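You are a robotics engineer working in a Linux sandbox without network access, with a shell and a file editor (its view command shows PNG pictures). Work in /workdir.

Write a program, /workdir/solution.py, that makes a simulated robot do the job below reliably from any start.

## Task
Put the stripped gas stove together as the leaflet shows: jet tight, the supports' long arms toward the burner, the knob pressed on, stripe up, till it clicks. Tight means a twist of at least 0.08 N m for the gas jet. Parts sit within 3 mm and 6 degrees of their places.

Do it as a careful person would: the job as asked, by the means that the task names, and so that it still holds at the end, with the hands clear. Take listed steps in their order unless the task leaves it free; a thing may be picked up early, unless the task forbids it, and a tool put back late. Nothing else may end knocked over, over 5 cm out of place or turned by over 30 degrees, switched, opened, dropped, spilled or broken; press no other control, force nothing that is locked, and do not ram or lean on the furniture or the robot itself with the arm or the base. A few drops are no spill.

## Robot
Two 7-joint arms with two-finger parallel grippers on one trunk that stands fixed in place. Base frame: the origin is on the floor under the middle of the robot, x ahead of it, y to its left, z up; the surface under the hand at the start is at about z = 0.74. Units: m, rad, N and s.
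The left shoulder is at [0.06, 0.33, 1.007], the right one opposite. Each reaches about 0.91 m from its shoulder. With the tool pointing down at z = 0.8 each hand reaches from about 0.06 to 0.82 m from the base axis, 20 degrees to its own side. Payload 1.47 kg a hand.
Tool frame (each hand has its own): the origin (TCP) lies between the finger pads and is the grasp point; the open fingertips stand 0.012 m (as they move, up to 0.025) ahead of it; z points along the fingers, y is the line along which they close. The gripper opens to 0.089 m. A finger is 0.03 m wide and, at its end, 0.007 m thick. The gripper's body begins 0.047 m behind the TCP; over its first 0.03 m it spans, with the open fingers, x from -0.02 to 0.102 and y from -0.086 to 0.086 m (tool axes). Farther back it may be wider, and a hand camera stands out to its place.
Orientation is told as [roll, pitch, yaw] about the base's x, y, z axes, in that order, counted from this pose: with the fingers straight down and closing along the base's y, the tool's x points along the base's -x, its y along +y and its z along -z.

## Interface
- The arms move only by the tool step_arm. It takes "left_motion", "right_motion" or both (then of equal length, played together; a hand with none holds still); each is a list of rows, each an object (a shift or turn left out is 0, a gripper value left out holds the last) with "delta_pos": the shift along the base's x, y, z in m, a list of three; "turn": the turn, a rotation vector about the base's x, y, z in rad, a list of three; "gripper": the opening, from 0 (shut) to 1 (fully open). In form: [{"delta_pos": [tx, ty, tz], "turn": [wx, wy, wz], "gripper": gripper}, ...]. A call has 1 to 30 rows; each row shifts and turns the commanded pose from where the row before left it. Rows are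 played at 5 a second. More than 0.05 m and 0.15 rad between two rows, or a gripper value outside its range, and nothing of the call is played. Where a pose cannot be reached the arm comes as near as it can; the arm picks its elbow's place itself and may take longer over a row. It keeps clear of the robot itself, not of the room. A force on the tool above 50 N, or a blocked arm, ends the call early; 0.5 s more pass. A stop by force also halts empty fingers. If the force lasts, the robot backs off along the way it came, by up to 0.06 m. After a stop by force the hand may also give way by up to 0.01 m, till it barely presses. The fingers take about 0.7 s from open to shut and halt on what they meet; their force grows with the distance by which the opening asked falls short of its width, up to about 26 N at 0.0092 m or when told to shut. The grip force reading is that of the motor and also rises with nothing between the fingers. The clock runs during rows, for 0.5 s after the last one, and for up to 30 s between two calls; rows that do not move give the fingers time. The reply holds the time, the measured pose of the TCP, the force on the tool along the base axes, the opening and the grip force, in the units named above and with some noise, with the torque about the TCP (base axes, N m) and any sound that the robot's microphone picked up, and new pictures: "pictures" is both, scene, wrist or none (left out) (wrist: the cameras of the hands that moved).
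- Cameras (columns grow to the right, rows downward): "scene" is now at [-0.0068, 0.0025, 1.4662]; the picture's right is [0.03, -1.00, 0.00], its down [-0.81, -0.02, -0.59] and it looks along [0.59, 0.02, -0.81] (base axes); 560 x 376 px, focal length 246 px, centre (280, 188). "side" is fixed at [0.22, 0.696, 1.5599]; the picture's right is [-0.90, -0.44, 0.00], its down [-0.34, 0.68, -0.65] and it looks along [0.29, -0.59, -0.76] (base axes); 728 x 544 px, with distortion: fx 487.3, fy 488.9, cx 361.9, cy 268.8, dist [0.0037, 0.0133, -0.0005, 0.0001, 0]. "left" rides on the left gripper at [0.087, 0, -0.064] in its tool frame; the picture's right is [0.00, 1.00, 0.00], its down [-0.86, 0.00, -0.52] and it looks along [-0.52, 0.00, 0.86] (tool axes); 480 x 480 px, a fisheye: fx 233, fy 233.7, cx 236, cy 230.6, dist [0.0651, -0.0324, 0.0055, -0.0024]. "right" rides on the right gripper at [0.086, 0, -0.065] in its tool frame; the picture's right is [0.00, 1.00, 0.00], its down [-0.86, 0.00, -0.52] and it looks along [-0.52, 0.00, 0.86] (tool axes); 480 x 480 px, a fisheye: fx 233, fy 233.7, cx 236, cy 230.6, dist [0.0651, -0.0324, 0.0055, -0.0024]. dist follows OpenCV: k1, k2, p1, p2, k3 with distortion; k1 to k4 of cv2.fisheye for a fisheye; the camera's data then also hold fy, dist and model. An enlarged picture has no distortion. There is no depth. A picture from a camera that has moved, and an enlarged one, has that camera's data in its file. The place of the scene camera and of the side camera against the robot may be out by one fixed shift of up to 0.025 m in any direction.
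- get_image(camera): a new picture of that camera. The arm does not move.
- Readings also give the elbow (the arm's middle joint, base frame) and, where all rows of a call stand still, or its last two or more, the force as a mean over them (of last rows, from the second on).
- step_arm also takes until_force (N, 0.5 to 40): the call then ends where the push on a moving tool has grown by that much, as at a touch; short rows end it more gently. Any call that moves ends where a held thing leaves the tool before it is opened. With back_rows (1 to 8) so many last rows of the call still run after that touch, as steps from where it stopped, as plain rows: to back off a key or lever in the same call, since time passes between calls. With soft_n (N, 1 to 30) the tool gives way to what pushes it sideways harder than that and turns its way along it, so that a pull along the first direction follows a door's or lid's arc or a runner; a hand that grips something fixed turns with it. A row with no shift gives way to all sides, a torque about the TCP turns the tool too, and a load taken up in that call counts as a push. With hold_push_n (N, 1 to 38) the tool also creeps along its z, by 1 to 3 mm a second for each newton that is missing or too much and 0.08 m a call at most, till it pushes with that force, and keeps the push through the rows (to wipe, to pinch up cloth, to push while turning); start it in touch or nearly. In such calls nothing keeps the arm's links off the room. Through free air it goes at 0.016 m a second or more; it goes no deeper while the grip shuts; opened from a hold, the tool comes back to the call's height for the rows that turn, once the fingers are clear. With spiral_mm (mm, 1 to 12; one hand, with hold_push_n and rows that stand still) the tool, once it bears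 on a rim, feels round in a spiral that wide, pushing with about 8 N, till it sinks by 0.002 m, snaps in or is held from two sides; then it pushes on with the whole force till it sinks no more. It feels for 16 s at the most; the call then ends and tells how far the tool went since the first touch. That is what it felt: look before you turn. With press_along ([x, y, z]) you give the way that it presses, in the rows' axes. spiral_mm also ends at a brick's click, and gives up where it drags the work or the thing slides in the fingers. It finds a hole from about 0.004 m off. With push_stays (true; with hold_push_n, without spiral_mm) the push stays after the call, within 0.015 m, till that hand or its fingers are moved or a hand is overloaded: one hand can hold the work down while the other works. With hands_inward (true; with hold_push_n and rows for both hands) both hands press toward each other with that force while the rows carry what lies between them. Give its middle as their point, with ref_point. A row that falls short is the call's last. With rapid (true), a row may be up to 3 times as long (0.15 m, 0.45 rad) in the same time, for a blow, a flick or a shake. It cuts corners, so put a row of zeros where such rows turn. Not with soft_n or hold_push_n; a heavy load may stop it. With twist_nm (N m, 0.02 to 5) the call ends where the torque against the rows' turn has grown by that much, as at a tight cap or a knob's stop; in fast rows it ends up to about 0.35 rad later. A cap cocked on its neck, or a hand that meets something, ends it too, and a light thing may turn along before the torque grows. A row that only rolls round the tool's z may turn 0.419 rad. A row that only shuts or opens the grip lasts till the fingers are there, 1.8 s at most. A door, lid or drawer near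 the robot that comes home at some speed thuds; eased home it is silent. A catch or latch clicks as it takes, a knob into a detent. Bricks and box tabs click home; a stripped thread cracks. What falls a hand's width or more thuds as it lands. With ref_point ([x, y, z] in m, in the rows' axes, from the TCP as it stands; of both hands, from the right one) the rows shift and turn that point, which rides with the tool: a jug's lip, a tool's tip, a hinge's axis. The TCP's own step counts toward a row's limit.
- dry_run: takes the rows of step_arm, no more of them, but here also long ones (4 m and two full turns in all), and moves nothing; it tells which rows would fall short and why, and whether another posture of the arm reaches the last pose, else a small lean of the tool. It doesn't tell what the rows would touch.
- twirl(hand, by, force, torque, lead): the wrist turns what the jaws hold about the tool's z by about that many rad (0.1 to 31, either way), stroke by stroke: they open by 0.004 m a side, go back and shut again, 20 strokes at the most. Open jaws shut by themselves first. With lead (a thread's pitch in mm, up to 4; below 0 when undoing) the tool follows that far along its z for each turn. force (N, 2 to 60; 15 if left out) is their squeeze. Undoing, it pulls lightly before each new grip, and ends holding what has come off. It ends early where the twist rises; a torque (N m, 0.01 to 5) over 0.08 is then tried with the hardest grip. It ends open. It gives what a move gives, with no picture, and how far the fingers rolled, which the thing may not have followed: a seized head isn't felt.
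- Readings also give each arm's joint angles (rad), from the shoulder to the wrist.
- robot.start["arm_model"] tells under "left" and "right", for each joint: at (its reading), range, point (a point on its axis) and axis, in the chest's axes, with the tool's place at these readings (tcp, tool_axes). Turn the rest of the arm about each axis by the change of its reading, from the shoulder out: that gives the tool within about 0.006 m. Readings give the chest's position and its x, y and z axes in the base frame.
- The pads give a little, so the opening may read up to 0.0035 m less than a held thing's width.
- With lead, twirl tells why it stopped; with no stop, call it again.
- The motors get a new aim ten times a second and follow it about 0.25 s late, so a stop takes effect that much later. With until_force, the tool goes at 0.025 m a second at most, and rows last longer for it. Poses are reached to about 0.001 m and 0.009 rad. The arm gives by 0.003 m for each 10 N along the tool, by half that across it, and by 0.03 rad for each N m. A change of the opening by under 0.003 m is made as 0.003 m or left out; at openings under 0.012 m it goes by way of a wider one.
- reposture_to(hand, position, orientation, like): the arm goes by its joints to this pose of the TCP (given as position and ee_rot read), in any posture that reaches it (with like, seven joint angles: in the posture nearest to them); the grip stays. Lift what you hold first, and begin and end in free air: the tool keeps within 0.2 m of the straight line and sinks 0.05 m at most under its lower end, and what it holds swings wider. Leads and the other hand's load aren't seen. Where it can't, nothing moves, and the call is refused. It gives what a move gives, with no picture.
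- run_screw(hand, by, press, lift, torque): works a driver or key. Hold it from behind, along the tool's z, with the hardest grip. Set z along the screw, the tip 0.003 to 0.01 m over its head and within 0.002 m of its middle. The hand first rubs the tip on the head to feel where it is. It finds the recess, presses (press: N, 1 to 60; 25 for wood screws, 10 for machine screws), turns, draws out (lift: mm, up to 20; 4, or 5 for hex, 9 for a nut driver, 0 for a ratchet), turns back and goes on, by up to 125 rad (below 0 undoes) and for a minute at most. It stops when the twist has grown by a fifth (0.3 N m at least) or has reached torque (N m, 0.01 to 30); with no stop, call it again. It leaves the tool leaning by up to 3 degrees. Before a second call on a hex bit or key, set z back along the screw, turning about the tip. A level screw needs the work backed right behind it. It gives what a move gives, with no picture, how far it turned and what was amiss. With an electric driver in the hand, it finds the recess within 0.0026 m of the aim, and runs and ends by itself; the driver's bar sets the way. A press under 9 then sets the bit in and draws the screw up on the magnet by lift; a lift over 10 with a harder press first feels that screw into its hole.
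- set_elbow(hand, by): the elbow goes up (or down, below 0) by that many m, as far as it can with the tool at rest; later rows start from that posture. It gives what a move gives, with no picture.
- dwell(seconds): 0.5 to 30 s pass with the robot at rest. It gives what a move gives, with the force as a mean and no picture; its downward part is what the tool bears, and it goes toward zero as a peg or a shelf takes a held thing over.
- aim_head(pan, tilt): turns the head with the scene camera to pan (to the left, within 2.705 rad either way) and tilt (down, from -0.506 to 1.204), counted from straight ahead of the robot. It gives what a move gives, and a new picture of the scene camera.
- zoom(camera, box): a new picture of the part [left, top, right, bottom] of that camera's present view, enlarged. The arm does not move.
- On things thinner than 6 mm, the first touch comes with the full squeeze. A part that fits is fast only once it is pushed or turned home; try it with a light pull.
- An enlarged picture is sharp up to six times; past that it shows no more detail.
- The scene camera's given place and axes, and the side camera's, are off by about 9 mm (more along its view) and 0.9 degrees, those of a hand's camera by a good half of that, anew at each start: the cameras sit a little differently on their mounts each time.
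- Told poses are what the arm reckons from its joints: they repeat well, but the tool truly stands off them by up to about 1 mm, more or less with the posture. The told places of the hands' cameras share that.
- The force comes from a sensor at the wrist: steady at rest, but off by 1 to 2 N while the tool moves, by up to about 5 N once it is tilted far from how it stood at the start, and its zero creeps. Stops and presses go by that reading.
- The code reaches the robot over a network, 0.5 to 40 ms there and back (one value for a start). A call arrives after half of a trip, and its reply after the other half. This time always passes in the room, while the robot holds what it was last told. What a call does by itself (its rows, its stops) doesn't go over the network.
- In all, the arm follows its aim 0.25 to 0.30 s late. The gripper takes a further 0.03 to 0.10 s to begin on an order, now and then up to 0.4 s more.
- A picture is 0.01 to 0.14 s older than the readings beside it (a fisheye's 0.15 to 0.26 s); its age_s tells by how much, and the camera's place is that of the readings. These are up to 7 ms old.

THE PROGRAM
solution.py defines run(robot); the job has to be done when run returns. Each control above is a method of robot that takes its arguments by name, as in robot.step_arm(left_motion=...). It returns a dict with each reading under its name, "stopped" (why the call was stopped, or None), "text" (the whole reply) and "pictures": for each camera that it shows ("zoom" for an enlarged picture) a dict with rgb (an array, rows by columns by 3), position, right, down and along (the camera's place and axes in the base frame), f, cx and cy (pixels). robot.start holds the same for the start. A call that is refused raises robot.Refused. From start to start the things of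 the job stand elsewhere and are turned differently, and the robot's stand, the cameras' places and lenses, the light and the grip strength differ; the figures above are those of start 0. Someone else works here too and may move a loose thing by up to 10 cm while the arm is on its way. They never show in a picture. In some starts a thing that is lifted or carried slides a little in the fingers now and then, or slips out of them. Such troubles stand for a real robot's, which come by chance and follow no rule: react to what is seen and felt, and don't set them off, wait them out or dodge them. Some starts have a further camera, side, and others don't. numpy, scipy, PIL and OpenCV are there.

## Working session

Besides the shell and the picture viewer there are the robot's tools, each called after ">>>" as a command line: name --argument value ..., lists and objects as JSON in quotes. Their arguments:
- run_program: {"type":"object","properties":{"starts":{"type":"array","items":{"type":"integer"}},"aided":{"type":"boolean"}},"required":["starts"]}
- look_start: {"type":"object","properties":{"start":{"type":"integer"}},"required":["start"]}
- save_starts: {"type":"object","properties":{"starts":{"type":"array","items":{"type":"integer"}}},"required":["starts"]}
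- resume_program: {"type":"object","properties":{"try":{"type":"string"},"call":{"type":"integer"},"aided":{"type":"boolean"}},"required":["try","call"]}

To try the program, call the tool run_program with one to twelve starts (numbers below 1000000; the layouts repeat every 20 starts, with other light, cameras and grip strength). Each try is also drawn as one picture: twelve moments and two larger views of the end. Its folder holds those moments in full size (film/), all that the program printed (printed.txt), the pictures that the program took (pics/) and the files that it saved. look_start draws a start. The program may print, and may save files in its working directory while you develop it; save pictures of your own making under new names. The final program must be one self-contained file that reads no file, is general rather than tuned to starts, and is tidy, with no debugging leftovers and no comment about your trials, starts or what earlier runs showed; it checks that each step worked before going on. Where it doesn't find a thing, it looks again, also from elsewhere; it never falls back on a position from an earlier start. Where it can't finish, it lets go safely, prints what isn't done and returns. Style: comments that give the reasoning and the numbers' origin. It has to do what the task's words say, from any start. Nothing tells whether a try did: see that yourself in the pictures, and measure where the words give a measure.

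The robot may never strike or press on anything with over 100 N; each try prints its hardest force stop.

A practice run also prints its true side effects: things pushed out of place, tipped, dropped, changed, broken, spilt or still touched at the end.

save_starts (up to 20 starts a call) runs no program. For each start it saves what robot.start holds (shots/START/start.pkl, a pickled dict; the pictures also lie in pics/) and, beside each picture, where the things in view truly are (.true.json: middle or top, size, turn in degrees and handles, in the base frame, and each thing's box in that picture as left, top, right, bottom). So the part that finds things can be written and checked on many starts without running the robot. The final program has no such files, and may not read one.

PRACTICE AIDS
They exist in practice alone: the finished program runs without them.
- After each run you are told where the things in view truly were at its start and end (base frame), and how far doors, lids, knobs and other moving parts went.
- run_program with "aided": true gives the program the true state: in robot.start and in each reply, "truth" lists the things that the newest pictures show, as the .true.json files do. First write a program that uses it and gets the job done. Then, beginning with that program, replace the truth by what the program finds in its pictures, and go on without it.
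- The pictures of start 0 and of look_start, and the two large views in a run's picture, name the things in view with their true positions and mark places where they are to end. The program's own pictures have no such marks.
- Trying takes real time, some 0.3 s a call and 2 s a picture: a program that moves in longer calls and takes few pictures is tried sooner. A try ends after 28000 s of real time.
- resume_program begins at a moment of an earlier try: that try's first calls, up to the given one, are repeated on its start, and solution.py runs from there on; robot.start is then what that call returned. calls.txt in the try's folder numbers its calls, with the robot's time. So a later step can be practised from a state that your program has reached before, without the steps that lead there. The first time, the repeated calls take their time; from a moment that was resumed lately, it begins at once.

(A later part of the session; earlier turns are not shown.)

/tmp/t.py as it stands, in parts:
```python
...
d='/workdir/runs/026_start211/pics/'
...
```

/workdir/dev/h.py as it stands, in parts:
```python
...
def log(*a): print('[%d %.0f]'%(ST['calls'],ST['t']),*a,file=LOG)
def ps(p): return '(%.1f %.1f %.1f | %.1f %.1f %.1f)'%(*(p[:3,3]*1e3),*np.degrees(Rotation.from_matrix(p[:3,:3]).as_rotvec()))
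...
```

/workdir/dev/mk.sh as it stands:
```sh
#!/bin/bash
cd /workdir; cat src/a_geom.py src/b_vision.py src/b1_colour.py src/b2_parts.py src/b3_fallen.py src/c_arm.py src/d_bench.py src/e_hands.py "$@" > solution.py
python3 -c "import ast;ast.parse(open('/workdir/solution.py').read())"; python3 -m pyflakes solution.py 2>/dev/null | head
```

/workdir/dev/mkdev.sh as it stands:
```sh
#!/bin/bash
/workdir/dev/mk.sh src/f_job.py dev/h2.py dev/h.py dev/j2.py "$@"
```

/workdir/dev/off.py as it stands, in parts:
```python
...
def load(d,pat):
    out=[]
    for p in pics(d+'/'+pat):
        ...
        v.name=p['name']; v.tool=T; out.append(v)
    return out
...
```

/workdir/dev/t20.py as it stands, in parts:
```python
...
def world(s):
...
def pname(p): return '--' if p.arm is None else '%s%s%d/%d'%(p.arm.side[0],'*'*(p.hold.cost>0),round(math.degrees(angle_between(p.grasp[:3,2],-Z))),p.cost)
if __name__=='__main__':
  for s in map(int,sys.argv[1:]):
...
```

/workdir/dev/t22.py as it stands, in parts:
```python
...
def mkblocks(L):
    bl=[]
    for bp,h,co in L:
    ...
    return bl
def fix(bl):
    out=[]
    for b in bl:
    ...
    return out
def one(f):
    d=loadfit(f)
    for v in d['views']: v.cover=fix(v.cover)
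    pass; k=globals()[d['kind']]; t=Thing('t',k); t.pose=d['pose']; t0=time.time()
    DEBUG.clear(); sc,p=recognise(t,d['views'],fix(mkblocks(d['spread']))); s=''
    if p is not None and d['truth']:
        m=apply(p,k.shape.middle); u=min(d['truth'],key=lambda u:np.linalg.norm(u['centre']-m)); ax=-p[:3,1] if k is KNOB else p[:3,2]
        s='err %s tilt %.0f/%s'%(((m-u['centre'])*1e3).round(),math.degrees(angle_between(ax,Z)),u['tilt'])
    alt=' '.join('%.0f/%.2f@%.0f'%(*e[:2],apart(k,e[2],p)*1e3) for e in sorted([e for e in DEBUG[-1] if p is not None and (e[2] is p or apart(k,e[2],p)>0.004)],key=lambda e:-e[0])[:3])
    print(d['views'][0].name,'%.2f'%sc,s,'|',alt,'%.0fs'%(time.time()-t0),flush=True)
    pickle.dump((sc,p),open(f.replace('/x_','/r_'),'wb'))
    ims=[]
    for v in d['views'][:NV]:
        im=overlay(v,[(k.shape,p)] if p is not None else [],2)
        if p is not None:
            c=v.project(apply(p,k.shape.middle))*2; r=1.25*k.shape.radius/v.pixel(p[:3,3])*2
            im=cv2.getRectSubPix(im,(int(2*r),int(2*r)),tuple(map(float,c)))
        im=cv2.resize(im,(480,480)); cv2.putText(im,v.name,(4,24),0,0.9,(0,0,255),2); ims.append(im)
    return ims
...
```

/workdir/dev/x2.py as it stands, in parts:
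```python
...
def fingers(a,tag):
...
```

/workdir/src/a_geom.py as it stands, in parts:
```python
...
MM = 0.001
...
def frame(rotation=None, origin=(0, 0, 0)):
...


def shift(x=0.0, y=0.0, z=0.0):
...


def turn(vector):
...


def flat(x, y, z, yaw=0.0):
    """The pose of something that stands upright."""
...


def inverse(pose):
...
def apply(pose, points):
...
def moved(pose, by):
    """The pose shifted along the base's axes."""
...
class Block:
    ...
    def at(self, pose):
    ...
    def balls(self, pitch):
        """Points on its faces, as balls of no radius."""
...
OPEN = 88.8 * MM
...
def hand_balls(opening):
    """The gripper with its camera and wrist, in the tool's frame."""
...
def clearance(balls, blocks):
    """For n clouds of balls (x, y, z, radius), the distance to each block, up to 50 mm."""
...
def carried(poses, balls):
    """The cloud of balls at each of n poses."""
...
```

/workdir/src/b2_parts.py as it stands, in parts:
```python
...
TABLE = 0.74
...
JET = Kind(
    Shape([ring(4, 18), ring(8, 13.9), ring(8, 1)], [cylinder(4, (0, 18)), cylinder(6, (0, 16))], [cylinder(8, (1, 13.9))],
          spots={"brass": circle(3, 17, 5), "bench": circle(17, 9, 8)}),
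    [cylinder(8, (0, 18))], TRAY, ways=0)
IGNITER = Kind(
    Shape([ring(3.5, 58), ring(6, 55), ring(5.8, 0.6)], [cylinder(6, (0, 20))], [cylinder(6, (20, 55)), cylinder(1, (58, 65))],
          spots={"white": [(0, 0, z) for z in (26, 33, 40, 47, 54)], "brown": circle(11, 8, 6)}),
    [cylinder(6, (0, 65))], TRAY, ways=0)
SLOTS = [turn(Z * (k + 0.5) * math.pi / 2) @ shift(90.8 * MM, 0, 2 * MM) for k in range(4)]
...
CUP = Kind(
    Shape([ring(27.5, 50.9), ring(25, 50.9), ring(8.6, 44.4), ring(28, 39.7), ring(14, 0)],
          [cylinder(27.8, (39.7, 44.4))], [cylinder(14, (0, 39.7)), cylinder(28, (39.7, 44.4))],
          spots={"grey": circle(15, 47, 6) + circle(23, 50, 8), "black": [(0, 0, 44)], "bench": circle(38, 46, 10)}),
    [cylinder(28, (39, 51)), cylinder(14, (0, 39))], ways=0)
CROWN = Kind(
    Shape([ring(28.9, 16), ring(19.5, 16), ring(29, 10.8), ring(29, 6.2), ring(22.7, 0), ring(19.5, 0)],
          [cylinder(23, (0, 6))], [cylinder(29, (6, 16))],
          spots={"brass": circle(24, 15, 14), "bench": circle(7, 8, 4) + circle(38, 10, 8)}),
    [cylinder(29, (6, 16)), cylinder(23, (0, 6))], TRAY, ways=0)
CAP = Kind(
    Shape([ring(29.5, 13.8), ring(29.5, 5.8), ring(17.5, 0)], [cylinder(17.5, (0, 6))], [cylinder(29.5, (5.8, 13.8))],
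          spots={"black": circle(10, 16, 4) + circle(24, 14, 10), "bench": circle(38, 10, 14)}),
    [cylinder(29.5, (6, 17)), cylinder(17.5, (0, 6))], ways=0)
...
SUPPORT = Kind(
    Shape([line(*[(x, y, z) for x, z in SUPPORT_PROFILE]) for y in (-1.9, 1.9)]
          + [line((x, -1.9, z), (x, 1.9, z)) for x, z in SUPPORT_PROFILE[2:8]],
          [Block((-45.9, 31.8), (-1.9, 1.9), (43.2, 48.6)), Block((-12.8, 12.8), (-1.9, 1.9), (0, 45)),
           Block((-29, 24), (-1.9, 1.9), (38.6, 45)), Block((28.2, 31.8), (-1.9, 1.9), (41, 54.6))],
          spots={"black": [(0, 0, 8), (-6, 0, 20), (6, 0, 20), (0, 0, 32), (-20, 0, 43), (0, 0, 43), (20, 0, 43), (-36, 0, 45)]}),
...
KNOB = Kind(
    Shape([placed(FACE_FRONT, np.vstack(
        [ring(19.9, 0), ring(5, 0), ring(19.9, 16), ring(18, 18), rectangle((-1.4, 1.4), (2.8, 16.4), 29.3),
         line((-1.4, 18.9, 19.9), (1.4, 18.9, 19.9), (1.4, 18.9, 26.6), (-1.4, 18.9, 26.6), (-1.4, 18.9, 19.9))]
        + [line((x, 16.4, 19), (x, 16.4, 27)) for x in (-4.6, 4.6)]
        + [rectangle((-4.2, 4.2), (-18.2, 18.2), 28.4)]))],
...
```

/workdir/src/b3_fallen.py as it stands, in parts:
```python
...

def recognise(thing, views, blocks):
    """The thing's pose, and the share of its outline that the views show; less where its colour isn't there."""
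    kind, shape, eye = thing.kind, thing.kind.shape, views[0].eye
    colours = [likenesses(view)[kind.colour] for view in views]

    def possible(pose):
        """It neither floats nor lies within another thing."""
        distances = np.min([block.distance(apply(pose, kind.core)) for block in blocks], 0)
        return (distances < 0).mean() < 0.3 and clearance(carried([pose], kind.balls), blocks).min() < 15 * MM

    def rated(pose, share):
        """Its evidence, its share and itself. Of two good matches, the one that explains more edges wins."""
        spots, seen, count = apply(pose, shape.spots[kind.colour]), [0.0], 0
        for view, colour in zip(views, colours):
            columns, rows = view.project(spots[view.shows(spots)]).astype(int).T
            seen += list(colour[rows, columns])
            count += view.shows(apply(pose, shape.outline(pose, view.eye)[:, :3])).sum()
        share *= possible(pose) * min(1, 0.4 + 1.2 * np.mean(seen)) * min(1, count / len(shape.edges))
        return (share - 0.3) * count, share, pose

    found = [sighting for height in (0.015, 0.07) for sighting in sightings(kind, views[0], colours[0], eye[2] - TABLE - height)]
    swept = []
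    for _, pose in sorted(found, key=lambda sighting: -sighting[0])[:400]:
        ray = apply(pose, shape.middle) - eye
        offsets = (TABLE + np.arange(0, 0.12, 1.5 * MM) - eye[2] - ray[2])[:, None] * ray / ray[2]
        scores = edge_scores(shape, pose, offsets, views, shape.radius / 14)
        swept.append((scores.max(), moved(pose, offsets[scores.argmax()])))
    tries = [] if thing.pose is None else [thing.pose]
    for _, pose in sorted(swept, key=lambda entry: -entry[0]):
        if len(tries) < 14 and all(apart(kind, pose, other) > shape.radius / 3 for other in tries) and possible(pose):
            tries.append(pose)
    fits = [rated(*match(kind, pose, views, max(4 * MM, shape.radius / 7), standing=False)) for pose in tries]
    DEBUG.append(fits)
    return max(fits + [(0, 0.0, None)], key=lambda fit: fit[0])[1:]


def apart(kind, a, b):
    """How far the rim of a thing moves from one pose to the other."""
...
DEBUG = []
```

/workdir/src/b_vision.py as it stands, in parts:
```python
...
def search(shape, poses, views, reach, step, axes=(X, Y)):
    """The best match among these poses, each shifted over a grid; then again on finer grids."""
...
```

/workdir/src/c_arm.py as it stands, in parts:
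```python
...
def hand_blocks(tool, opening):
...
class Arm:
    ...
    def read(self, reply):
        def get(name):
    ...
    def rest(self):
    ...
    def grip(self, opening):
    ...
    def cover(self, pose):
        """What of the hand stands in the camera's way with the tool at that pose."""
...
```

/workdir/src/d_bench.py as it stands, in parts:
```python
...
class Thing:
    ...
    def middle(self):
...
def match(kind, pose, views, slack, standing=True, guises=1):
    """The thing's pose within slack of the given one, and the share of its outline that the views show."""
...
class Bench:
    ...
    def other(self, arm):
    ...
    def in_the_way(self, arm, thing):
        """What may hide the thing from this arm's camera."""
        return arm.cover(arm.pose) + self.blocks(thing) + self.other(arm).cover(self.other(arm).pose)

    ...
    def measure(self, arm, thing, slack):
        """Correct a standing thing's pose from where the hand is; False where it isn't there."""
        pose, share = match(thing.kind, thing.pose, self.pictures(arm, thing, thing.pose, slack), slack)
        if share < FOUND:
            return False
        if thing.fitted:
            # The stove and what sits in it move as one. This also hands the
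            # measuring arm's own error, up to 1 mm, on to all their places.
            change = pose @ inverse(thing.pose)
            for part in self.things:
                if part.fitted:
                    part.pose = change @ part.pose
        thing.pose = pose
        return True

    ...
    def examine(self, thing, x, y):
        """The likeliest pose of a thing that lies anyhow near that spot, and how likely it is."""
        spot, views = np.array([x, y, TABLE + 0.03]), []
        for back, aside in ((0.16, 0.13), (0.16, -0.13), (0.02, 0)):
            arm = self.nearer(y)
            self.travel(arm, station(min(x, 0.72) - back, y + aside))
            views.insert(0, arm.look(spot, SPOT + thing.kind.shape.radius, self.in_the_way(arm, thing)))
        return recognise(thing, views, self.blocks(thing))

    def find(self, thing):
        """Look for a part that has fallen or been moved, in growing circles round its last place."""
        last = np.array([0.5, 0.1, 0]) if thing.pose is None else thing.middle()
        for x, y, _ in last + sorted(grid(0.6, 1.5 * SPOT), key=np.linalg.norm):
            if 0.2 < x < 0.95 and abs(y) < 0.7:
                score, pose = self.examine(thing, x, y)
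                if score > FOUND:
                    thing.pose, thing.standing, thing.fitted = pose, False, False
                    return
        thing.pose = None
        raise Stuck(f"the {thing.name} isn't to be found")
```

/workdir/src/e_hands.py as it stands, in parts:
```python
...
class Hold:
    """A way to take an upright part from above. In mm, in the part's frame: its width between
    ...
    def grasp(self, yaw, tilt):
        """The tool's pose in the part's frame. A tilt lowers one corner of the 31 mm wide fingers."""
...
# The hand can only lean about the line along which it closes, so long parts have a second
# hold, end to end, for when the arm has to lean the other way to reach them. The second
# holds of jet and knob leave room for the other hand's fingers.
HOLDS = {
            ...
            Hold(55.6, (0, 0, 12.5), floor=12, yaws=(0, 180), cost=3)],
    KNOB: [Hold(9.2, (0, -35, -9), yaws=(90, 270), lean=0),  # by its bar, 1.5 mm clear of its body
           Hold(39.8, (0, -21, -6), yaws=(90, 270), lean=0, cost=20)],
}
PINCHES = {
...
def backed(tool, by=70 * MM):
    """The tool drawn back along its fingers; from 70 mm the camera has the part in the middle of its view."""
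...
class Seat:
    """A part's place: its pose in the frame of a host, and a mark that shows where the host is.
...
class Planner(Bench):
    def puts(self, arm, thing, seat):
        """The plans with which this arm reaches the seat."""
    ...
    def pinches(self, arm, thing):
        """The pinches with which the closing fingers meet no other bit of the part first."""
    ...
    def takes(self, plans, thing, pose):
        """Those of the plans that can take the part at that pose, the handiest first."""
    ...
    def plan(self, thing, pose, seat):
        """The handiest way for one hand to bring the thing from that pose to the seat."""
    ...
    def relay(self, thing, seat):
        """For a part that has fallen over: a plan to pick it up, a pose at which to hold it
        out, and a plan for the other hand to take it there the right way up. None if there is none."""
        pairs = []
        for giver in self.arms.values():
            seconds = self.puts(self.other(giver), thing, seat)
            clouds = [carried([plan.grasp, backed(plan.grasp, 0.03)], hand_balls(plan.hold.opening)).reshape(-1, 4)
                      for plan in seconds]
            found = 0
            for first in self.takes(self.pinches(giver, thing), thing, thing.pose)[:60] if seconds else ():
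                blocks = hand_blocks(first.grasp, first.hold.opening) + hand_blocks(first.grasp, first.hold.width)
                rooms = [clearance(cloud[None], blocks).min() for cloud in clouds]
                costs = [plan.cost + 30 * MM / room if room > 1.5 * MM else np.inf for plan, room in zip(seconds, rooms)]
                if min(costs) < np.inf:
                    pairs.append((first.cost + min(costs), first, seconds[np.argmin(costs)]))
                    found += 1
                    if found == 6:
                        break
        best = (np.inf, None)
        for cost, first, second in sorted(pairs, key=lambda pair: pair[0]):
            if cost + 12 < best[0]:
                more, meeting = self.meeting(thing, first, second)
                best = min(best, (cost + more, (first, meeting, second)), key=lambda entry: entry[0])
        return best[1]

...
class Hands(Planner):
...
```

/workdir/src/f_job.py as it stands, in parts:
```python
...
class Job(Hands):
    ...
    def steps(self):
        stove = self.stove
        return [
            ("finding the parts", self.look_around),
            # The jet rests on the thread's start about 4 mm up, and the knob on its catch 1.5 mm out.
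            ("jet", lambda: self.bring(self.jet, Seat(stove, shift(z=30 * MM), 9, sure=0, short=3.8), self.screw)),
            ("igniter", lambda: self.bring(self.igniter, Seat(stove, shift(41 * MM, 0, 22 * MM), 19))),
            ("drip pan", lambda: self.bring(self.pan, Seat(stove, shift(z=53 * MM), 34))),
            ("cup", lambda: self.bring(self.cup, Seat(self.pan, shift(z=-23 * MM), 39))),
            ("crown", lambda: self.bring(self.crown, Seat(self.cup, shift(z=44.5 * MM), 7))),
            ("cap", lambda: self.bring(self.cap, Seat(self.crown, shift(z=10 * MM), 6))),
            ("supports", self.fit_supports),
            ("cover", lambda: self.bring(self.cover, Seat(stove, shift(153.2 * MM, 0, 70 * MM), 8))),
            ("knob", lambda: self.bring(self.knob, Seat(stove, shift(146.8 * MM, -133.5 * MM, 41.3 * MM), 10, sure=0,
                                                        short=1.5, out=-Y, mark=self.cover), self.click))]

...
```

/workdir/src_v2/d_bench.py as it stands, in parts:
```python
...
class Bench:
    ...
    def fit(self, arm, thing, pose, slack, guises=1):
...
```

```bash
cd /workdir && python3 - <<'E'
import re
p='src/f_job.py'; s=open(p).read()
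s=s.replace('Seat(stove, shift(153.2 * MM, 0, 70 * MM), 8))','Seat(stove, shift(153.2 * MM, 0, 70 * MM), 8, mark=self.pan))')
open(p,'w').write(s)
p='src/b3_fallen.py'; s=open(p).read()
s=s.replace('def recognise(thing, views, blocks):','def recognise(thing, views, blocks, twins):')
s=s.replace('''        """It neither floats nor lies within another thing."""
''','''        """It neither floats nor lies within another thing, nor is it one of its twins, a little jogged."""
        if any(apart(kind, pose, twin) < shape.radius / 3 for twin in twins):
            return False
''')
open(p,'w').write(s)
p='src/d_bench.py'; s=open(p).read()
s=s.replace('''        return recognise(thing, views, self.blocks(thing))''','''        twins = [other.pose for other in self.things if other.kind is thing.kind and other is not thing and other.pose is not None]
        return recognise(thing, views, self.blocks(thing), twins)''')
s=s.replace('''        """What may hide the thing from this arm's camera."""
        return arm.cover(arm.pose) + self.blocks(thing) + self.other(arm).cover(self.other(arm).pose)''','''        """What may hide the thing from this arm's camera. What a fallen thing lies on is taken
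        8 mm lower, or a match that had sunk into it would lose the edges that could lift it out."""
        blocks = [block.at(shift(z=0 if thing.standing else -8 * MM)) for block in self.blocks(thing)]
        return arm.cover(arm.pose) + blocks + self.other(arm).cover(self.other(arm).pose)''')
s=s.replace('''        last = np.array([0.5, 0.1, 0]) if thing.pose is None else thing.middle()
''','''        last = np.array([0.5, 0.1, 0]) if thing.pose is None else thing.middle()
        thing.standing = thing.fitted = False
''')
s=s.replace('''                    thing.pose, thing.standing, thing.fitted = pose, False, False
''','''                    thing.pose = pose
''')
open(p,'w').write(s)
E
cat dev/off.py | head -60
cat > dev/t23.py <<'E'
"offline: relay feasibility"
import sys
src=open('/workdir/dev/t20.py').read().split("if __name__")[0]; exec(src)
def rests(kind):
    if kind is JET: return {'side':turn(X*math.pi/2),'top':turn(X*math.pi)}
    if kind is IGNITER: return {'side':turn(X*math.pi/2)}
    if kind is CUP: return {'side':turn(X*math.radians(70.5)),'top':turn(X*math.pi)}
    if kind is CROWN: return {'top':turn(X*math.pi),'edge':turn(X*math.pi/2)}
    if kind is CAP: return {'top':turn(X*math.pi),'top2':turn(X*math.radians(168))}
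    if kind is SUPPORT: return {'a':turn(X*math.pi/2),'b':turn(-X*math.pi/2)}
    if kind is KNOB: return {'back':turn(-X*math.pi/2),'rim':turn(Y*2.0),'rim2':turn(Y*3.1),'bar':turn(Y*0.55)@turn(X*math.pi/2)}
def layout(s):
    rng=np.random.default_rng(s); B=world(s); out=[]
    order=[(n,getattr(B,n),B.seats[n]) for n in('jet','igniter','pan','cup','crown','cap')]
    order+=[('sup%d'%i,t,Seat(B.pan,SLOTS[(i+s)%4],13)) for i,t in enumerate(B.supports)]+[(n,getattr(B,n),B.seats[n]) for n in('cover','knob')]
    for n,t,seat in order:
        home=t.pose; R=rests(t.kind)
        if R and (not ONLY or n[:3] in ONLY) and n not in('sup1','sup2'):
          for rn,r in R.items():
            for _ in range(100):
                u=rng.uniform(0,0.7); p=home[:3,3]*(1-u)+seat.pose()[:3,3]*u+rng.normal(0,0.02,3)
                pose=flat(p[0],p[1],0,rng.uniform(0,6.28))@r
                pose=moved(pose,Z*(TABLE-apply(pose,t.kind.balls[:,:3])[:,2].min()))
                if clearance(carried([pose],t.kind.balls),B.blocks(t)[1:]).min()>0.004: break
            room=clearance(carried([pose],t.kind.balls),B.blocks(t)[1:]).min()
            t.pose=pose; t0=time.time(); p=B.plan(t,pose,seat)
            if p.arm: o='direct '+pname(p)
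            else:
                z=B.relay(t,seat)
                o='NONE' if z is None else '%s%.0f/%d>%.0f/%d z%.0f'%(z[0].arm.side[0],z[0].hold.width*1e3,z[0].cost,z[2].hold.width*1e3,z[2].cost,(z[1][2,3]-TABLE)*1e3)
                if z is None:
                    o+=' pinch%s puts%s'%([len(B.takes(B.pinches(a,t),t,pose)) for a in B.arms.values()],[len(B.puts(a,t,seat)) for a in B.arms.values()])
            print(s,n,rn,(pose[:2,3]*1e3).round(),'room %.0f'%(room*1e3),o,'%.0fs'%(time.time()-t0),flush=True)
        t.pose=seat.pose()
ONLY=os.environ.get('ONLY','').split()
if __name__=='__main__':
    import multiprocessing
    with multiprocessing.get_context('fork').Pool(2) as P: P.map(layout,list(map(int,sys.argv[1:])),1)
E
export OMP_NUM_THREADS=1; timeout 550 python3 dev/t23.py 0 1 2>&1 | sort -s -k1,1n
```

```text
"offline: load saved pictures with the program's own classes"
import json,glob,pickle,os,time
for _f in ('a_geom','b_vision','b1_colour','b2_parts','b3_fallen'): exec(open('/workdir/src/%s.py'%_f).read())
np.set_printoptions(suppress=True,linewidth=200,precision=2)
def pic(path):
    d=json.load(open(path+'.json')); d['rgb']=cv2.imread(path+'.png')[...,::-1].copy(); d['name']=os.path.basename(path); return d
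def pics(pat): return [pic(f[:-4]) for f in sorted(glob.glob(pat+'.png'))]
def toolof(d):
    h=d['hand']; r=d['read']; return frame(Rotation.from_euler('xyz',r[h+'_ee_rot']).as_matrix(),r[h+'_position'])@DOWN
_m={}
def mount(d,h):
    f=d+'/mount_%s.npy'%h
    if not os.path.exists(f):
        P=pics(d+'/fin_%s_*'%h); np.save(f,find_mount(P[:12])[0])
    return np.load(f)
def load(d,pat):
    out=[]
    for p in pics(d+'/'+pat):
        T=toolof(p); v=View(p['rgb'],T@mount(d,p['hand']),p['f'],(p['cx'],p['cy']),[b.at(T) for b in finger_blocks(p['read'][p['hand']+'_opening'])]+[Block((-40,30),(-45,45),(-130,-47)).at(T)])
        v.name=p['name']; v.tool=T; out.append(v)
    return out
def truthof(d):
    T={}
    for t in pickle.load(open(d+'/start.pkl','rb'))['truth']: T.setdefault(t['name'],[]).append(t)
    return T
def overlay(v,items,sc=1):
    im=cv2.resize(v.rgb[...,::-1].copy(),None,fx=sc,fy=sc,interpolation=cv2.INTER_CUBIC)
    for shape,pose in items:
        e=placed(pose,shape.outline(pose,v.eye)); e=e[v.shows(e[:,:3])]
        for q in v.project(e[:,:3]): cv2.circle(im,tuple(int(round(((a+0.5)*sc-0.5)*16)) for a in q),16,(0,255,0),-1,cv2.LINE_AA,4)
    cv2.putText(im,getattr(v,'name',''),(4,14),0,0.5,(0,0,255),1); return im
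def sheet(ims,out='/workdir/view/m.png',cols=4,sc=0.8):
    ims=[cv2.resize(i,(int(480*sc),int(480*sc)),interpolation=cv2.INTER_AREA) for i in ims]
    while len(ims)%cols: ims.append(ims[0]*0)
    cv2.imwrite(out,np.vstack([np.hstack(ims[r:r+cols]) for r in range(0,len(ims),cols)]))
def fitdims(make,par,free,sets,reaches=(1.5,1,0.6,0.35,0.25),spread=(5e-3,5e-3,1e-5,1e-5,1e-5,0.1)):
    "sets: list of [pose, views]; make(par)->Shape; joint fit of dims (mm) and poses"
    from scipy.optimize import least_squares
    par=dict(par); sp=np.array(spread); dof=np.where(sp>1e-4)[0]
    for reach in reaches:
        sh=make(par); obs=[]
        for k,(pose,views) in enumerate(sets):
            for v in views:
                eye=apply(inverse(pose),v.eye); e=np.vstack([sh.edges]+[b.flanks(eye) for b in sh.flanks]); ok=v.shows(apply(pose,e[:,:3]))
                for b in sh.solids+sh.flanks: ok&=~b.hides(eye,e[:,:3],-0.3*MM)
                if ok.sum()<3: continue
                at,ac,f=v.nearest_edges(placed(pose,e[ok]),max(2,reach*MM/v.pixel(pose[:3,3])))
                obs.append((k,v,eye,np.where(ok)[0][f],at[f],ac[f],ok.sum()))
        def allp(s,eye): return np.vstack([s.edges]+[b.flanks(eye) for b in s.flanks])[:,:3]
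        base=[allp(sh,o[2]) for o in obs]; D=[]
        for n in free:
            for eps in (1e-4,-1e-4):
                s2=make({**par,n:par[n]+eps}); d=[allp(s2,o[2]) for o in obs]
                if all(a.shape==b.shape for a,b in zip(d,base)): break
            D.append([((a-b)/eps)[o[3]] for a,b,o in zip(d,base,obs)])
        base=[b[o[3]] for b,o in zip(base,obs)]; D=[np.stack([d[i] for d in D],-1) for i in range(len(obs))]
        nf=len(free)
        def ps(x):
            o=[]
            for k,(pose,_) in enumerate(sets):
0 jet side [433. 261.] room 43 l16/10>16/9 z115 4s
0 jet top [398. 362.] room 33 NONE pinch[170, 7] puts[48, 48] 11s
0 igniter side [380. 245.] room 40 r12/10>12/0 z97 9s
0 cup side [679. -89.] room 8 r28/5>56/0 z103 7s
0 cup top [ 721. -200.] room 32 r28/0>56/0 z190 6s
0 crown top [393. 392.] room 50 l58/3>58/0 z190 8s
0 crown edge [475. 312.] room 50 l58/1>58/0 z120 12s
0 cap top [ 555. -329.] room 16 r59/3>59/0 z190 7s
0 cap top2 [ 571. -387.] room 50 r59/2>59/0 z189 9s
0 sup0 a [ 438. -191.] room 4 l26/13>78/9 z57 5s
0 sup0 b [ 414. -224.] room 4 r78/8>4/0 z51 6s
0 sup3 a [526. -66.] room -4 NONE pinch[0, 0] puts[26, 24] 3s
0 sup3 b [511. -64.] room -4 NONE pinch[0, 0] puts[26, 24] 3s
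0 knob back [371. -91.] room 6 NONE pinch[15, 15] puts[2, 2] 6s
0 knob rim [ 370. -248.] room 50 r40/3>9/0 z57 4s
0 knob rim2 [ 388. -193.] room 50 l40/2>9/0 z177 3s
0 knob bar [ 380. -137.] room 50 l40/4>9/0 z77 7s
1 jet side [354. 427.] room 30 l16/18>16/9 z113 5s
1 jet top [370. 404.] room 16 NONE pinch[21, 0] puts[48, 48] 6s
1 igniter side [304. 454.] room 39 l12/7>12/0 z114 9s
1 cup side [ 568. -210.] room 16 direct r20/5 1s
1 cup top [ 600. -267.] room 22 r28/0>56/0 z190 9s
1 crown top [330. 574.] room 50 l58/3>58/1 z190 6s
1 crown edge [407. 417.] room 26 l58/5>58/1 z113 9s
1 cap top [ 383. -244.] room 50 r59/3>59/0 z190 8s
1 cap top2 [ 355. -118.] room 9 r59/3>59/0 z189 9s
1 sup0 a [ 550. -154.] room -3 NONE pinch[0, 0] puts[28, 4] 2s
1 sup0 b [534. 132.] room -4 NONE pinch[0, 0] puts[28, 4] 2s
1 sup3 a [ 648. -147.] room 5 r78/10>4/0 z50 4s
1 sup3 b [ 682. -150.] room 14 r78/9>4/0 z51 4s
1 knob back [ 326. -120.] room 50 NONE pinch[214, 198] puts[2, 2] 4s
1 knob rim [ 298. -149.] room 50 l40/3>9/0 z69 4s
1 knob rim2 [327. -11.] room 22 r40/7>9/0 z113 3s
1 knob bar [325. -77.] room 50 r40/3>9/0 z67 6s
```

```bash
cd /workdir && cat > dev/t24.py <<'E'
src=open('/workdir/dev/t20.py').read().split("if __name__")[0]; exec(src)
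B=world(1); t=B.knob; seat=B.seats['knob']
for n in('jet','igniter','pan','cup','crown','cap','cover'): getattr(B,n).pose=B.seats[n].pose()
t.pose=flat(0.34,-0.15,TABLE,1.0)@turn(-X*math.pi/2)
for giver in B.arms.values():
    seconds=B.puts(B.other(giver),t,seat)
    print(giver.side,[(p.hold.width,round(p.cost),p.grasp[:3,0].round()) for p in seconds])
    clouds=[carried([plan.grasp,backed(plan.grasp,0.03)],hand_balls(plan.hold.opening)).reshape(-1,4) for plan in seconds]
    res=[]
    for i,first in enumerate(B.takes(B.pinches(giver,t),t,t.pose)):
        blocks=hand_blocks(first.grasp,first.hold.opening)+hand_blocks(first.grasp,first.hold.width)
        rooms=[clearance(c[None],blocks).min()*1e3 for c in clouds]
        res.append((max(rooms),i,first.hold.width,round(first.cost,1),np.round(rooms,1),first.grasp[:3,0],first.grasp[:3,2],first.grasp[:3,3]*1e3))
    for r in sorted(res,key=lambda r:-r[0])[:8]: print(*r[1:])
E
export OMP_NUM_THREADS=1; python3 dev/t24.py
```

```text
left [(0.0092, 1, array([-0., -1.,  0.])), (0.0092, 1, array([0., 1., 0.]))]
74 0.039799999999999995 5.9 [-0.1 -0.1] [-0. -0. -1.] [ 0.  1. -0.] [ -0.   -24.19 -12.  ]
76 0.039799999999999995 6.0 [-2.1 -2.1] [ 0.26 -0.   -0.97] [ 0.  1. -0.] [  3.11 -24.19 -11.59]
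72 0.039799999999999995 5.9 [-2.1 -2.1] [-0.26 -0.   -0.97] [ 0.  1. -0.] [ -3.11 -24.19 -11.59]
39 0.039799999999999995 5.3 [-2.8 -2.8] [ 0.25  0.26 -0.93] [-0.07  0.97  0.25] [  1.34 -27.39  -5.02]
36 0.039799999999999995 5.2 [-2.8 -2.8] [-0.25  0.26 -0.93] [0.07 0.97 0.25] [ -1.34 -27.39  -5.02]
172 0.039799999999999995 9.9 [-15.6  -2.8] [-0.25 -0.26  0.93] [-0.07  0.97  0.25] [  1.34 -27.39  -5.02]
203 0.039799999999999995 42.2 [-15.6  -2.8] [ 0.25 -0.26  0.93] [0.07 0.97 0.25] [ -1.34 -27.39  -5.02]
38 0.039799999999999995 5.3 [-3. -3.] [-0.    0.26 -0.97] [0.   0.97 0.26] [ -0.   -27.39  -5.19]
right [(0.0092, 1, array([-0., -1.,  0.])), (0.0092, 1, array([0., 1., 0.]))]
77 0.039799999999999995 6.0 [-0.1 -0.1] [-0. -0. -1.] [ 0.  1. -0.] [ -0.   -24.19 -12.  ]
75 0.039799999999999995 5.9 [-2.1 -2.1] [ 0.26 -0.   -0.97] [ 0.  1. -0.] [  3.11 -24.19 -11.59]
79 0.039799999999999995 6.1 [-2.1 -2.1] [-0.26 -0.   -0.97] [ 0.  1. -0.] [ -3.11 -24.19 -11.59]
38 0.039799999999999995 5.3 [-2.8 -2.8] [ 0.25  0.26 -0.93] [-0.07  0.97  0.25] [  1.34 -27.39  -5.02]
41 0.039799999999999995 5.3 [-2.8 -2.8] [-0.25  0.26 -0.93] [0.07 0.97 0.25] [ -1.34 -27.39  -5.02]
169 0.039799999999999995 10.0 [-15.6  -2.8] [-0.25 -0.26  0.93] [-0.07  0.97  0.25] [  1.34 -27.39  -5.02]
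42 0.039799999999999995 5.3 [-15.6  -2.8] [ 0.25 -0.26  0.93] [0.07 0.97 0.25] [ -1.34 -27.39  -5.02]
39 0.039799999999999995 5.3 [-3. -3.] [-0.    0.26 -0.97] [0.   0.97 0.26] [ -0.   -27.39  -5.19]
```

```bash
cd /workdir && python3 - <<'E'
p='src/e_hands.py'; s=open(p).read()
s=s.replace('''    KNOB: [Hold(9.2, (0, -35, -9), yaws=(90, 270), lean=0),  # by its bar, 1.5 mm clear of its body
           Hold(39.8, (0, -21, -6), yaws=(90, 270), lean=0, cost=20)],
''','''    KNOB: [Hold(9.2, (0, -35, -7), play=5, yaws=(90, 270), lean=0)],  # by its bar, 1.5 mm clear of its body
''')
s=s.replace('''# hold, end to end, for when the arm has to lean the other way to reach them. The second
# holds of jet and knob leave room for the other hand's fingers.''','''# hold, end to end, for when the arm has to lean the other way to reach them. The jet's
# second hold leaves room for the other hand's fingers.''')
open(p,'w').write(s)
E
cat > dev/inj.py <<'E'
# ---- dev: drop parts on the way (start numbers from 1000 on)
import os,re
START=int(re.search(r'start(\d+)',os.getcwd()).group(1)); RNG=np.random.default_rng(START)
PEND={}
if START>=1000:
    sets={1:['jet','cup','support','knob'],2:['igniter','crown','cap','support','cover'],3:['drip pan','support','support','support'],4:['cap','cover','knob'],5:['support']*4}
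    for n in sets[START//1000]: PEND[n]=PEND.get(n,0)+1
_play=Arm.play; _put=Hands.put; ARMED=[None]
def put(self,arm,seat,way):
    n=arm.load.thing.name
    if PEND.get(n) and not getattr(arm.load.thing,'dropped',0):
        ARMED[0]=RNG.choice([0,0,0,1]); PEND[n]-=1; arm.load.thing.dropped=1
    try: return _put(self,arm,seat,way)
    finally: ARMED[0]=None
Hands.put=put
def play(self,poses,opening=None,**o):
    if ARMED[0] is not None and self.load and not o:
        ARMED[0]-=1
        if ARMED[0]<0:
            ARMED[0]=None; cut=int(RNG.integers(1,len(poses)+1)); _play(self,poses[:cut])
            log('DROP',self.load.thing.name,ps(self.pose@self.load.pose))
            self.robot.step_arm(**{self.side+'_motion':[{'gripper':min(1,(self.opening+0.008)/OPEN)}]}); self.grip(0); self.rest()
            poses=poses[cut:]
    return _play(self,poses,opening,**o)
Arm.play=play
E
export OMP_NUM_THREADS=1; python3 dev/t24.py | head -4;  ONLY=kno timeout 550 python3 dev/t23.py 0 1 2 3 2>&1 | sort -s -k1,1n; dev/mkdev.sh dev/inj.py
```

```text
left [(0.0092, 0, array([-0., -1.,  0.])), (0.0092, 0, array([0., 1., 0.]))]
74 0.039799999999999995 5.9 [1.8 1.8] [-0. -0. -1.] [ 0.  1. -0.] [ -0.   -24.19 -12.  ]
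76 0.039799999999999995 6.0 [-1.1 -1.1] [ 0.26 -0.   -0.97] [ 0.  1. -0.] [  3.11 -24.19 -11.59]
72 0.039799999999999995 5.9 [-1.1 -1.1] [-0.26 -0.   -0.97] [ 0.  1. -0.] [ -3.11 -24.19 -11.59]
0 knob back [ 384. -193.] room 47 NONE pinch[190, 194] puts[2, 2] 4s
0 knob rim [ 374. -141.] room 43 l40/3>9/0 z70 4s
0 knob rim2 [ 378. -148.] room 50 l40/2>9/0 z183 2s
0 knob bar [ 404. -181.] room 43 r40/4>9/0 z63 5s
1 knob back [347. -64.] room 50 NONE pinch[177, 170] puts[2, 2] 3s
1 knob rim [317. -72.] room 50 l40/3>9/0 z127 3s
1 knob rim2 [347. -50.] room 48 l40/2>9/0 z183 2s
1 knob bar [330. -85.] room 50 l40/4>9/0 z77 5s
2 knob back [ 315. -126.] room 50 NONE pinch[213, 193] puts[2, 2] 3s
2 knob rim [330. -29.] room 38 l40/9>9/0 z71 3s
2 knob rim2 [326. -77.] room 50 l40/2>9/0 z183 2s
2 knob bar [345. -72.] room 50 l40/3>9/0 z79 5s
3 knob back [349. -84.] room 50 l40/5>9/0 z61 4s
3 knob rim [360. -69.] room 42 r40/6>9/0 z113 3s
3 knob rim2 [394. -74.] room 28 r40/7>9/0 z113 2s
3 knob bar [431. -88.] room 34 l40/5>9/0 z80 4s
```

```bash
cd /workdir && python3 - <<'E'
p='src/e_hands.py'; s=open(p).read()
s=s.replace("thing, thing.pose)[:60] if seconds else ():","thing, thing.pose) if seconds else ():")
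open(p,'w').write(s)
p='src/b3_fallen.py'; s=open(p).read()
s=s.replace('''    fits = [rated(*match(kind, pose, views, max(4 * MM, shape.radius / 7), standing=False)) for pose in tries]
    DEBUG.append(fits)
    return max(fits + [(0, 0.0, None)], key=lambda fit: fit[0])[1:]
''','''    if not tries:
        return 0.0, None
    # Turned over, a part may look much the same: the knob differs only by its stripe.
    _, _, pose = best(tries)
    middle = frame(origin=shape.middle)
    return best([pose @ middle @ turn(axis * math.pi) @ inverse(middle) for axis in (0 * X, X, Y, Z)])[1:]
''')
s=s.replace('''    found = [sighting for height''','''    def best(poses):
        fits = [rated(*match(kind, pose, views, max(4 * MM, shape.radius / 7), standing=False)) for pose in poses]
        DEBUG.append(fits)
        return max(fits, key=lambda fit: fit[0])

    found = [sighting for height''')
open(p,'w').write(s)
p='dev/t22.py'; s=open(p).read()
s=s.replace("fix(mkblocks(d['spread'])))","fix(mkblocks(d['spread'])),d['a'][0] if d.get('a') else [])").replace("DEBUG[-1] if p","sum(DEBUG,[]) if p")
open(p,'w').write(s)
E
grep -n "def loadfit" -A14 dev/off.py; ls runs/*/x_* | head -30;  dev/mkdev.sh dev/inj.py
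```

```text
121:def loadfit(f):
122-    n,pose,p,spread,a,k,vs,tr=pickle.load(open(f,'rb')); views=[]
123-    for png,cam,fo,c,cov,valid in vs:
124-        bl=[]
125-        for bp,h,co in cov:
126-            b=Block((0,1),(0,1),(0,1)); b.pose,b.half,b.corner=bp,h,co; bl.append(b)
127-        v=View(cv2.imdecode(png,1),cam,fo,c,bl); v.valid=np.unpackbits(valid)[:v.valid.size].reshape(v.valid.shape).astype(bool); v.name=f.split('/')[-2][-3:]+f.split('/')[-1][1:-4]; views.append(v)
128-    return dict(kind=n,start=pose,pose=p,views=views,truth=tr,spread=spread)
runs/025_start200/x_021_KNOB.pkl
runs/025_start200/x_024_SUPPORT.pkl
runs/025_start200/x_028_CAP.pkl
runs/025_start200/x_031_CUP.pkl
runs/025_start200/x_034_CROWN.pkl
runs/025_start200/x_037_IGNITER.pkl
runs/025_start200/x_040_JET.pkl
runs/025_start200/x_043_SUPPORT.pkl
runs/025_start200/x_046_SUPPORT.pkl
runs/026_start211/x_015_CROWN.pkl
runs/026_start211/x_016_CROWN.pkl
runs/026_start211/x_017_CROWN.pkl
runs/026_start211/x_018_CROWN.pkl
runs/026_start211/x_019_CROWN.pkl
runs/026_start211/x_020_CROWN.pkl
runs/026_start211/x_021_CROWN.pkl
runs/026_start211/x_022_CROWN.pkl
runs/026_start211/x_023_CROWN.pkl
runs/026_start211/x_024_CROWN.pkl
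runs/026_start211/x_025_CROWN.pkl
runs/026_start211/x_026_CROWN.pkl
runs/026_start211/x_027_CROWN.pkl
runs/026_start211/x_028_CROWN.pkl
runs/026_start211/x_029_CROWN.pkl
runs/026_start211/x_030_CROWN.pkl
runs/026_start211/x_031_CROWN.pkl
runs/026_start211/x_032_CROWN.pkl
runs/026_start211/x_033_CROWN.pkl
runs/026_start211/x_034_CROWN.pkl
runs/026_start211/x_035_CROWN.pkl
```

```bash
cd /workdir && sed -i "s/truth=tr,spread=spread)/truth=tr,spread=spread,a=a)/" dev/off.py && export OMP_NUM_THREADS=1 && NV=3 COLS=6 timeout 500 python3 dev/t22.py 'runs/025_start200/x_02[18]*' 'runs/025_start200/x_034*' 'runs/025_start200/x_046*'
```

```text
200_028_CAP 0.70 err [1. 0. 2.] tilt 175/165 | 128/0.70@5 128/0.70@0 114/0.88@94 14s
200_021_KNOB 0.69 err [ 1. -0. -1.] tilt 90/90 | 199/0.69@0 193/0.73@77 193/0.73@78 31s
200_034_CROWN 0.56 err [-0. -0. -1.] tilt 90/90 | 149/0.56@0 77/0.44@7 74/0.43@7 20s
200_046_SUPPORT 0.87 err [2. 0. 2.] tilt 94/90 | 176/0.87@0 142/0.91@6 140/0.92@5 30s
```

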